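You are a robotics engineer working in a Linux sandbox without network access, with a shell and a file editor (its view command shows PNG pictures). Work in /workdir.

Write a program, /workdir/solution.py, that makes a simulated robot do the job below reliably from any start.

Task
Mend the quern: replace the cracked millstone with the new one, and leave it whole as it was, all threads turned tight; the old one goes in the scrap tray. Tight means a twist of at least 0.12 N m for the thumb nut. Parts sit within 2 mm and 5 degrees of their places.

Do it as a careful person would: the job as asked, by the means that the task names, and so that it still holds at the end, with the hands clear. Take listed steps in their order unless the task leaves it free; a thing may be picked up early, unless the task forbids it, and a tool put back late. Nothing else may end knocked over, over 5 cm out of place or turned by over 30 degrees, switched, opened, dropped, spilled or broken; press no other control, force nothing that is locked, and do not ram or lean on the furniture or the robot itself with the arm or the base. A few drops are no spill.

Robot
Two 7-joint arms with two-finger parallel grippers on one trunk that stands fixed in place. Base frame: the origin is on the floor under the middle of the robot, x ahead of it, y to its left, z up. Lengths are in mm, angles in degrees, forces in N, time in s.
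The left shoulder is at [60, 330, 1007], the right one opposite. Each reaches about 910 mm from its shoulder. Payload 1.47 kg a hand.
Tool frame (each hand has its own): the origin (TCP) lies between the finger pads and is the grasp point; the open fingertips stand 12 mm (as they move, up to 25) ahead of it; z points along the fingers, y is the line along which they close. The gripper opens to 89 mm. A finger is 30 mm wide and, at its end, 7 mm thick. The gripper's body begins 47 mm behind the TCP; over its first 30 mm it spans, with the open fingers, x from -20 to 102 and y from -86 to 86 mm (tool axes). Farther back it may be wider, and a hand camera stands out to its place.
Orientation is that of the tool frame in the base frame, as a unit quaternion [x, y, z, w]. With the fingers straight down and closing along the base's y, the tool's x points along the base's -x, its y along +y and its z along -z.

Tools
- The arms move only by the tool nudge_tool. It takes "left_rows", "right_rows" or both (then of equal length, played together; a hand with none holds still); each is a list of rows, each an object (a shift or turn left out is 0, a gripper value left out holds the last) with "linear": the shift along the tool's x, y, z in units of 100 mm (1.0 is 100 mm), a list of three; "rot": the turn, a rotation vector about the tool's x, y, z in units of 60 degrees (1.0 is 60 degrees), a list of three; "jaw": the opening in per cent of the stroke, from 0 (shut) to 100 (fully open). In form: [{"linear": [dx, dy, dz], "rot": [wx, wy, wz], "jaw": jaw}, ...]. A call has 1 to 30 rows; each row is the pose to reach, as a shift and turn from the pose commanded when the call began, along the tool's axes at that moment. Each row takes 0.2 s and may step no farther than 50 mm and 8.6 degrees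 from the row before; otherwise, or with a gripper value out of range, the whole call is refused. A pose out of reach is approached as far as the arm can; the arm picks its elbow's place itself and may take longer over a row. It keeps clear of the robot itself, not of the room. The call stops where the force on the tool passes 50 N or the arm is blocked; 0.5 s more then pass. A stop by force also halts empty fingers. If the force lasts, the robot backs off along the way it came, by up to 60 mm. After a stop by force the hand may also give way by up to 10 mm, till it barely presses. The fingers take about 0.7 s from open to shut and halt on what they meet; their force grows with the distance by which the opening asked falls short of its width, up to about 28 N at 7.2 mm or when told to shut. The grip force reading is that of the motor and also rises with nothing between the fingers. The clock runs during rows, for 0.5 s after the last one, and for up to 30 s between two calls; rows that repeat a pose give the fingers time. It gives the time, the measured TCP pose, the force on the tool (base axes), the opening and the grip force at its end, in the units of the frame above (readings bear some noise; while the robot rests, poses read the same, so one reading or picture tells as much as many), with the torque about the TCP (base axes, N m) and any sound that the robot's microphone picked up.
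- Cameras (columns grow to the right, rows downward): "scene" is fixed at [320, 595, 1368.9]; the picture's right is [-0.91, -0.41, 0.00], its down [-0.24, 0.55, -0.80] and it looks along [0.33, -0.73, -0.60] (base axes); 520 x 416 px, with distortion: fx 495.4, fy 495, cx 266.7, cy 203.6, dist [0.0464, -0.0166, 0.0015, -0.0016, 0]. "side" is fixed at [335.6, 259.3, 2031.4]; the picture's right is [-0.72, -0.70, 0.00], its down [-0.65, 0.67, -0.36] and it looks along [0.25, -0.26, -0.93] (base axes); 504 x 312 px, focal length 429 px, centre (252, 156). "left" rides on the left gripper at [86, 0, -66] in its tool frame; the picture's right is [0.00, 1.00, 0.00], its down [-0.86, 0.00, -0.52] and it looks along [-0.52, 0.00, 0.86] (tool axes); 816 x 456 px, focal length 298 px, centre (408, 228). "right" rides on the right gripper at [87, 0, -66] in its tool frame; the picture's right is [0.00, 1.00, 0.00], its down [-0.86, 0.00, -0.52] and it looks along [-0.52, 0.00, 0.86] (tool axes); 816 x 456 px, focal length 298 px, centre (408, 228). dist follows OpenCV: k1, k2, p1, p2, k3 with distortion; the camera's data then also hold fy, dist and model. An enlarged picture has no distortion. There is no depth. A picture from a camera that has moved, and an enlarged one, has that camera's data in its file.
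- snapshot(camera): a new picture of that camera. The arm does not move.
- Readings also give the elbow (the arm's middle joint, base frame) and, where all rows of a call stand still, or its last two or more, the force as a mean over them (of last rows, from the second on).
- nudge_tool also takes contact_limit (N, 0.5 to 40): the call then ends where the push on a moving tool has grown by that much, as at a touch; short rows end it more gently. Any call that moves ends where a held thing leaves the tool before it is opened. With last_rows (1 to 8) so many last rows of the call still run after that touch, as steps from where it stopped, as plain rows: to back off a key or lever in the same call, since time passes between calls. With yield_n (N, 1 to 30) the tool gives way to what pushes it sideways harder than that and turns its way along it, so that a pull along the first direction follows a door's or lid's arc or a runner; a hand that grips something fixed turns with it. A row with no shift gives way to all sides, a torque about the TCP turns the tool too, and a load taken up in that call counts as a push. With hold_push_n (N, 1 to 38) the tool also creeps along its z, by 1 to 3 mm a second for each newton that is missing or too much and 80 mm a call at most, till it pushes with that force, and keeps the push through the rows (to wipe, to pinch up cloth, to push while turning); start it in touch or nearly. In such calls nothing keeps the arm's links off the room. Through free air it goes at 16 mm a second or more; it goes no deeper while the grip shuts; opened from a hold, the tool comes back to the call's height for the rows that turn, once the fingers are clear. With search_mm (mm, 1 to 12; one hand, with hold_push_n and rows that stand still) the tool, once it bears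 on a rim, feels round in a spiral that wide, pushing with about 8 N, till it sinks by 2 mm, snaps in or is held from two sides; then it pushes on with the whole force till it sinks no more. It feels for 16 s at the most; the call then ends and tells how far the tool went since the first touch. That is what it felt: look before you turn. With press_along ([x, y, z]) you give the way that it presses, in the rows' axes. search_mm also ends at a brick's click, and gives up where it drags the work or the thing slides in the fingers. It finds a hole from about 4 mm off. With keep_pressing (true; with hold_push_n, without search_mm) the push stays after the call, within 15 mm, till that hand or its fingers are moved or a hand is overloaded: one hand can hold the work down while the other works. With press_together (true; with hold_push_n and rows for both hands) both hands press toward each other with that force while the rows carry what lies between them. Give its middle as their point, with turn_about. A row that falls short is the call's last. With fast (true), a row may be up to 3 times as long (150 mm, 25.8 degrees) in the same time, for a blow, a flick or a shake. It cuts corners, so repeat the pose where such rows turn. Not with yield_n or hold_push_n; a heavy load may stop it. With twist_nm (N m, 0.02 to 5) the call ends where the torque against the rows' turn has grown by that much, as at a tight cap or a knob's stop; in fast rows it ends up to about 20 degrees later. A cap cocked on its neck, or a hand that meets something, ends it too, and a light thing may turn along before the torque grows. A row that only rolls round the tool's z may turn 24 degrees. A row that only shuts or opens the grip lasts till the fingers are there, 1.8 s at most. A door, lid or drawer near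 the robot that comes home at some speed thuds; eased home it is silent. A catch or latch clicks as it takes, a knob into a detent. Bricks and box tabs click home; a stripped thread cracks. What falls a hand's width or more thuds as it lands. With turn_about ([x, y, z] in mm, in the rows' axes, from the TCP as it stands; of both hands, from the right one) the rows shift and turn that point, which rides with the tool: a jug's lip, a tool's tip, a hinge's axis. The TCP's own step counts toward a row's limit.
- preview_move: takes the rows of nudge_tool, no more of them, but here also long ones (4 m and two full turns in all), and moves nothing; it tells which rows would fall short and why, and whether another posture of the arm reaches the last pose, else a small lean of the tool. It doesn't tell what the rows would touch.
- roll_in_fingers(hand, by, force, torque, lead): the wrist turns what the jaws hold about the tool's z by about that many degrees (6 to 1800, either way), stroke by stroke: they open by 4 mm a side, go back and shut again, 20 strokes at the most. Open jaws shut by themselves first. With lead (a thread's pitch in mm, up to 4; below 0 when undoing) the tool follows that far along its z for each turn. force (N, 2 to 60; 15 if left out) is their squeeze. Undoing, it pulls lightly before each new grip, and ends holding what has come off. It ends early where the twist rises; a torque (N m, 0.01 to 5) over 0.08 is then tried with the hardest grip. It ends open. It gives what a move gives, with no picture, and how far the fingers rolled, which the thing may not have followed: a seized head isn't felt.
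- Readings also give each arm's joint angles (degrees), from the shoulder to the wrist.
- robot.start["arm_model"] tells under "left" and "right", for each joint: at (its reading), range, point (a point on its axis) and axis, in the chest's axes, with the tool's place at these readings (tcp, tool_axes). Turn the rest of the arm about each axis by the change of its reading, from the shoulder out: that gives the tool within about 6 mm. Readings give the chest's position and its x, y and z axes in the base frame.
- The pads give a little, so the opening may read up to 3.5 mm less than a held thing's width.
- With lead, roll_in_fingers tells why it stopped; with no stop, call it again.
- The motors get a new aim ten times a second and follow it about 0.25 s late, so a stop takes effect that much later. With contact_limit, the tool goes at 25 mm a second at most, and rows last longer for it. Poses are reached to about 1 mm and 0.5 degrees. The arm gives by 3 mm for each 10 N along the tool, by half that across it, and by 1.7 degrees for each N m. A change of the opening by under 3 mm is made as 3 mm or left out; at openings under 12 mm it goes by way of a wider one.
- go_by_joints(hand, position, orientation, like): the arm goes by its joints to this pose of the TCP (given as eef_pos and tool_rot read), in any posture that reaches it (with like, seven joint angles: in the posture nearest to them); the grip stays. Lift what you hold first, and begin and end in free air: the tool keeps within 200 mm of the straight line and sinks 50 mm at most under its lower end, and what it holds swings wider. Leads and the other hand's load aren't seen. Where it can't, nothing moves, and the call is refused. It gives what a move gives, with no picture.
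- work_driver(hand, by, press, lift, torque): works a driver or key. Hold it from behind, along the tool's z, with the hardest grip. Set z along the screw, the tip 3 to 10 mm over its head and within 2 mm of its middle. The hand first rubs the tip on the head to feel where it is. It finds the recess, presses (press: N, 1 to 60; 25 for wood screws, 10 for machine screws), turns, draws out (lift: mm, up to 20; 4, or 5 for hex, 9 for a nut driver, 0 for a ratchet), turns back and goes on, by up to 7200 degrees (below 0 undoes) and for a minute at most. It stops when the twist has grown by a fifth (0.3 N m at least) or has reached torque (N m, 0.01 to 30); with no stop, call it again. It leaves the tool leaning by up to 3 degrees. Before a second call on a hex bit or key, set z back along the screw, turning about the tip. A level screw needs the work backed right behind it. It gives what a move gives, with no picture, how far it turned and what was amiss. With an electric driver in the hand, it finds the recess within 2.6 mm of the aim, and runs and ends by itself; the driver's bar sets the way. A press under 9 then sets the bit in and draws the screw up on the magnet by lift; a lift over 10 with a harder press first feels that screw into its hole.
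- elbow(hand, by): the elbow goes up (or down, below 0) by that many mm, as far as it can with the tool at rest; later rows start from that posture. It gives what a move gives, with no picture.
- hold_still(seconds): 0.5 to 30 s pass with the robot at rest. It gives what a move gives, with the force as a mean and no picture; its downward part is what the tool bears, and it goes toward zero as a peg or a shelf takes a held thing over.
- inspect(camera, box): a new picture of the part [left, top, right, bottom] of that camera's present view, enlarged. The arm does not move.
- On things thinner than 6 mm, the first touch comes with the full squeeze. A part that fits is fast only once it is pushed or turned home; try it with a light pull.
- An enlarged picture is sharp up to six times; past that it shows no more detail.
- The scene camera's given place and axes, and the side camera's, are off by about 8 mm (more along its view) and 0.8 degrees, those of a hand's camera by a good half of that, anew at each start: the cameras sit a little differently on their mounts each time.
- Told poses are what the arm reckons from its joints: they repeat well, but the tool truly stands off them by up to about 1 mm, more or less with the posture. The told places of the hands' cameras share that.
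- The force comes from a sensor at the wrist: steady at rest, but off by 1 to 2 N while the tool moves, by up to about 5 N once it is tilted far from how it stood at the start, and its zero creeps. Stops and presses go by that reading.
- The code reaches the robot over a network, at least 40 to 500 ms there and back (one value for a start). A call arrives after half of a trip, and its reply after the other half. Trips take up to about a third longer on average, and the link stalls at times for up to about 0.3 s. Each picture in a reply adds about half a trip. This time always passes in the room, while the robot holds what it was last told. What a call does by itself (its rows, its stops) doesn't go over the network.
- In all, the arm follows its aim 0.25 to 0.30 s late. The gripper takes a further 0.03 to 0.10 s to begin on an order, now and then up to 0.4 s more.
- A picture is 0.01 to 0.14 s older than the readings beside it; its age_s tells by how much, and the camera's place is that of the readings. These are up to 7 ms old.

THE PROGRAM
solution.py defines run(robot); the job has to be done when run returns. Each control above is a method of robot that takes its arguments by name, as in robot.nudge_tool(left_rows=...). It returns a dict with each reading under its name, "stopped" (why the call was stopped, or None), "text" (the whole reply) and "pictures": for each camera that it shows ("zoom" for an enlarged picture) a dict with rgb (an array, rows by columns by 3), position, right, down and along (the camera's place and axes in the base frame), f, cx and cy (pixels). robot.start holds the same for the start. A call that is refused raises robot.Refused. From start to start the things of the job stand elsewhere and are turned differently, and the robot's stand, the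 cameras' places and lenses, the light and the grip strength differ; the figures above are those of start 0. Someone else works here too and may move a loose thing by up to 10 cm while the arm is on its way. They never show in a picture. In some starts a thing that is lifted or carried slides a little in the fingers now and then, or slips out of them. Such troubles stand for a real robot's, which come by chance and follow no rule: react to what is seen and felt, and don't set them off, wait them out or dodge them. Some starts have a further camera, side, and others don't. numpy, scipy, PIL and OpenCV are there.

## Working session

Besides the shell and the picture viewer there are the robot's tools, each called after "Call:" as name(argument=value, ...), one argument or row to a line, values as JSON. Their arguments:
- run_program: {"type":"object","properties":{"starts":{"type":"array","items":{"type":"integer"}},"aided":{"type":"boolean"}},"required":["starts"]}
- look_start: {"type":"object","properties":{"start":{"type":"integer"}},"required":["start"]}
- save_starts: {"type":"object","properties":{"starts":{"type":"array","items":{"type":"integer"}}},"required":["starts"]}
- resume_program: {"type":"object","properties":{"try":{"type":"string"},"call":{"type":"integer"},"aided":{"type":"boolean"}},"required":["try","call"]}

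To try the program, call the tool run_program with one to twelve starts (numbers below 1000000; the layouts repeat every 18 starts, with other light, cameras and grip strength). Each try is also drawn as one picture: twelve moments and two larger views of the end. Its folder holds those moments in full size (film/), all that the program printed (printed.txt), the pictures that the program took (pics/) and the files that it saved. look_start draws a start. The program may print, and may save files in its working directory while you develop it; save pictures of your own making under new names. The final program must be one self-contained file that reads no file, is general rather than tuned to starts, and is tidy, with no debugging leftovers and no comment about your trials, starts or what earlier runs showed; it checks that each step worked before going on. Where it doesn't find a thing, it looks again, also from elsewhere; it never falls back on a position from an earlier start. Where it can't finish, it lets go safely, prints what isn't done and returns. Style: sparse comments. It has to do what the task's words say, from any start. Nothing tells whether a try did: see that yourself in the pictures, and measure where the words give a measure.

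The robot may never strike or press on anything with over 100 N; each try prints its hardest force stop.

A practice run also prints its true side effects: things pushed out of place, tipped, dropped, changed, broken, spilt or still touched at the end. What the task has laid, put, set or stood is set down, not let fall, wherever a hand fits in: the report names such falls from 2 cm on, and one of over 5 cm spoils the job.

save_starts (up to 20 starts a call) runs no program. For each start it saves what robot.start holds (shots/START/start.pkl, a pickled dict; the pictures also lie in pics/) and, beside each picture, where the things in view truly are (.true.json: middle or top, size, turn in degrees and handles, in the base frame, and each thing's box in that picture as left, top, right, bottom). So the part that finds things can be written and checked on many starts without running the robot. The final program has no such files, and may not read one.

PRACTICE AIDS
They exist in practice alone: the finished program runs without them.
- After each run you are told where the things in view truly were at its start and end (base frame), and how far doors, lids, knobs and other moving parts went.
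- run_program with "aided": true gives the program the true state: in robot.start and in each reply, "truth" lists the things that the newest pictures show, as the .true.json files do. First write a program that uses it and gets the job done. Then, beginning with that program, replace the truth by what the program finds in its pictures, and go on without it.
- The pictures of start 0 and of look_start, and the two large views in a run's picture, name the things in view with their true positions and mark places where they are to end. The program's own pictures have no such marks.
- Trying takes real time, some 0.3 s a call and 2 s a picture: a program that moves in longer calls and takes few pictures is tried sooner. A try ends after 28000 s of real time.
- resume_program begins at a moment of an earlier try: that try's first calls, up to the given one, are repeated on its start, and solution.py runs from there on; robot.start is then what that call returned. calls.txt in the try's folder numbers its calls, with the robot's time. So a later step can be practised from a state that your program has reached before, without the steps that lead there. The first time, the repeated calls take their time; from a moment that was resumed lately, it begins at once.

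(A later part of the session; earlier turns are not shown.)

```bash
cd /workdir && md5sum solution.py final_a.py && wc -l solution.py && python3 -m py_compile solution.py && ls runs | tail -12 && for s in 316 321; do echo "== $s"; ls runs/032_start$s; cat runs/032_start$s/printed.txt | tail -30; done
```

```text
33e63ea275b7e94299be599c3c508070  solution.py
33e63ea275b7e94299be599c3c508070  final_a.py
1583 solution.py
f5_0
f5_2
f6_0
f6_2
f7_0
f7_2
f8_0
f8_1
f8_2
f9_0
f9_2
f9_3
== 316
calls.txt
film
film.png
pics
printed.txt
solution.py
Done: take off the thumb nut.
Done: take off the crank.
Done: put the cracked stone in the scrap tray.
Trying again: the new stone slipped out of the fingers.
Done: fit the new stone.
Done: fit the crank.
Done: screw the thumb nut tight.
Done: see that the cracked stone is still in the tray.
== 321
calls.txt
film
film.png
pics
printed.txt
solution.py
Done: take off the thumb nut.
Done: take off the crank.
Done: put the cracked stone in the scrap tray.
Done: fit the new stone.
Trying again: the crank isn't where it was.
Done: fit the crank.
Done: screw the thumb nut tight.
Done: see that the cracked stone is still in the tray.
```

View /workdir/runs/032_start316/film.png

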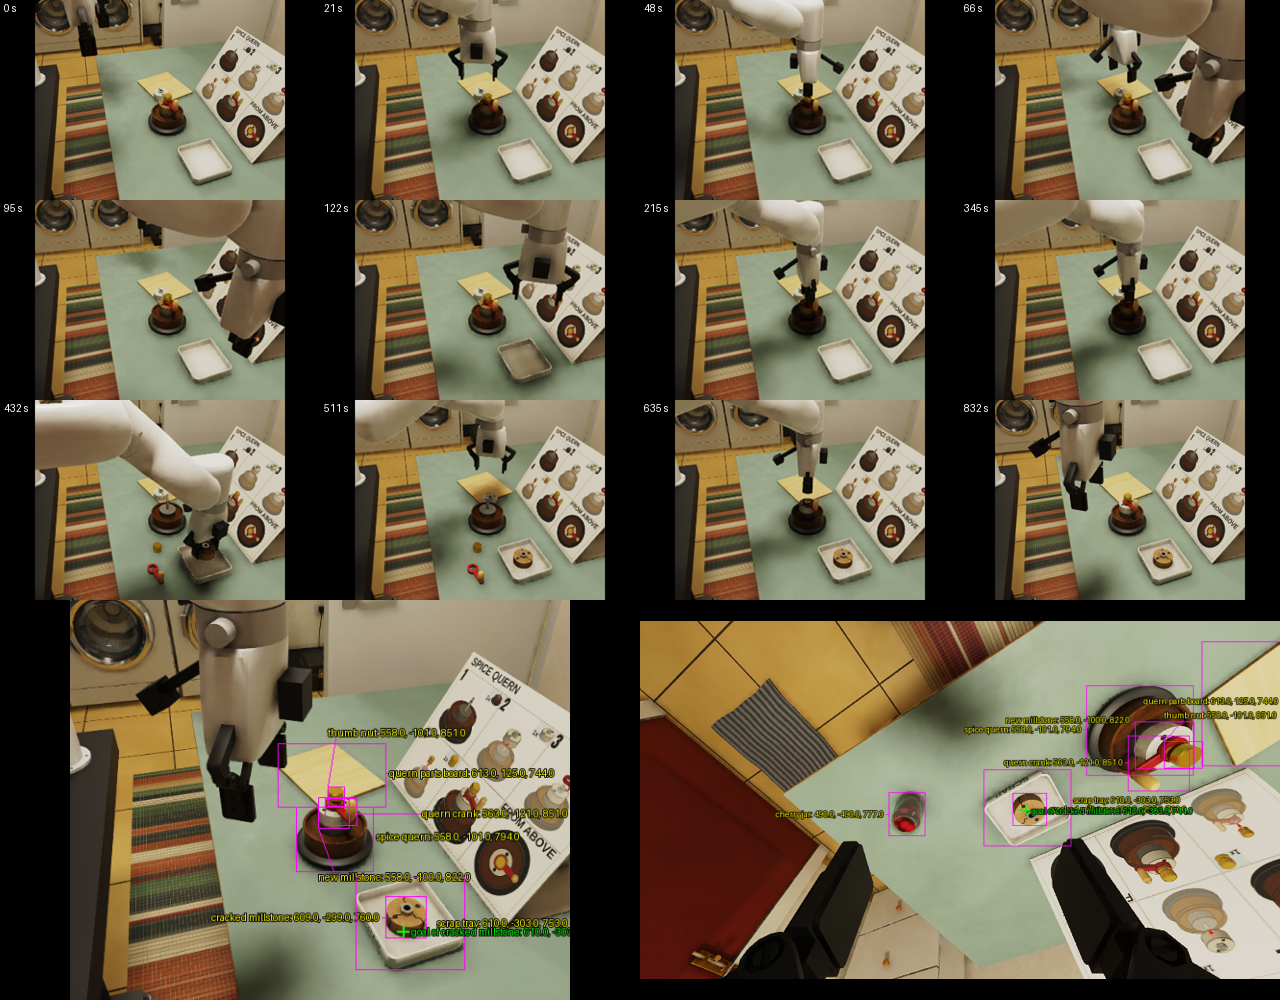

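View /workdir/runs/032_start321/film.png

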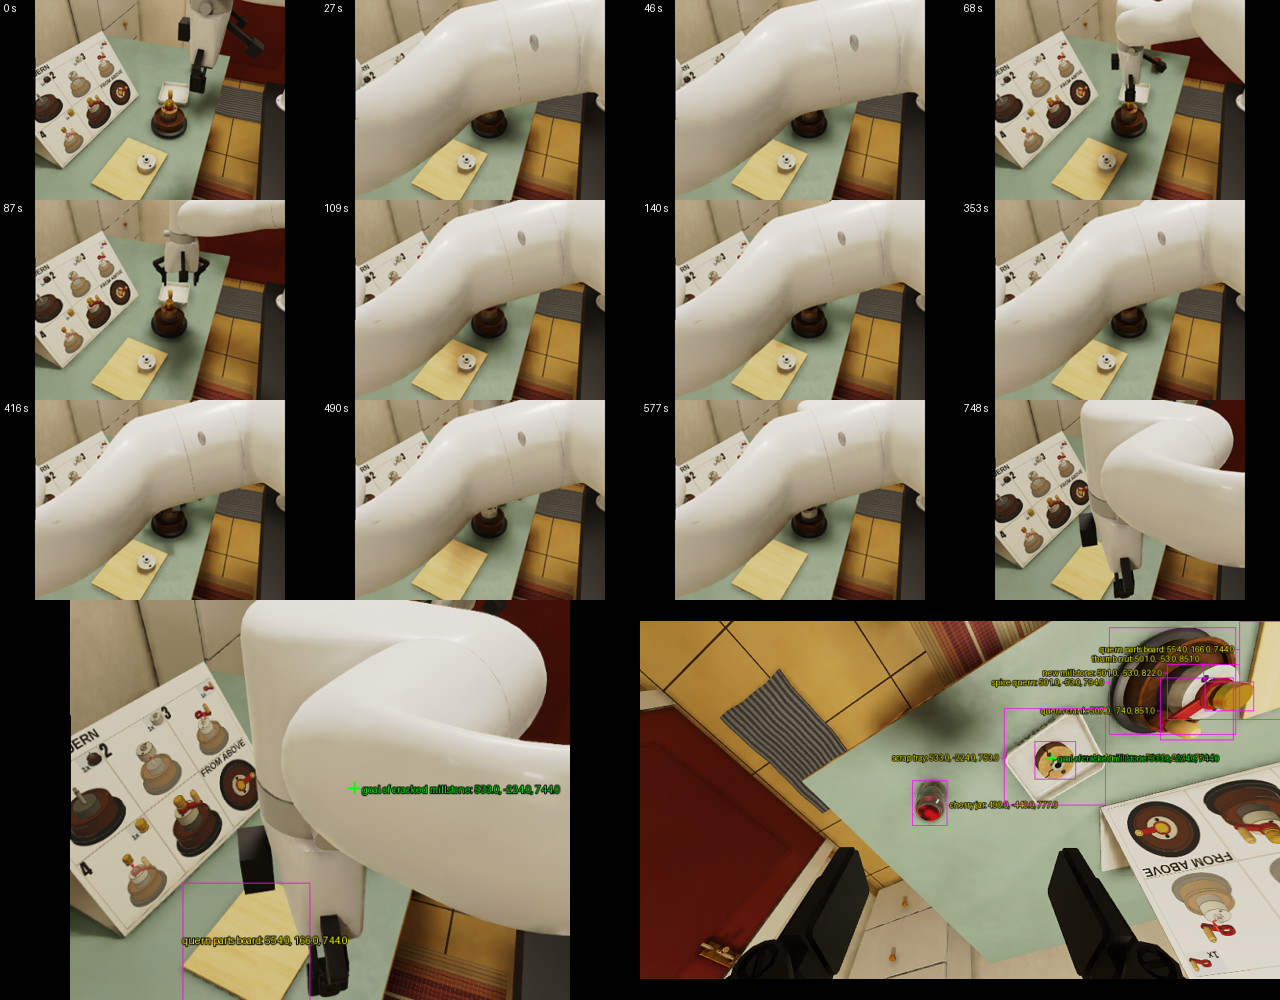

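```bash
cd /workdir && md5sum runs/032_start*/solution.py | awk '{print $1}' | sort | uniq -c; for d in runs/032_start*; do echo "$d: $(grep -c '^Done' $d/printed.txt) done; other: $(grep -v '^Done' $d/printed.txt | tr '\n' ' ')"; done; grep -n -i -E "open\(|pickle|truth|imwrite|\.save\(" solution.py | head
```

```text
     10 33e63ea275b7e94299be599c3c508070
runs/032_start315: 7 done; other: 
runs/032_start316: 7 done; other: Trying again: the new stone slipped out of the fingers. 
runs/032_start317: 7 done; other: 
runs/032_start318: 7 done; other: 
runs/032_start319: 7 done; other: 
runs/032_start320: 7 done; other: 
runs/032_start321: 7 done; other: Trying again: the crank isn't where it was. 
runs/032_start322: 7 done; other: 
runs/032_start323: 7 done; other: 
runs/032_start325: 7 done; other: 
```

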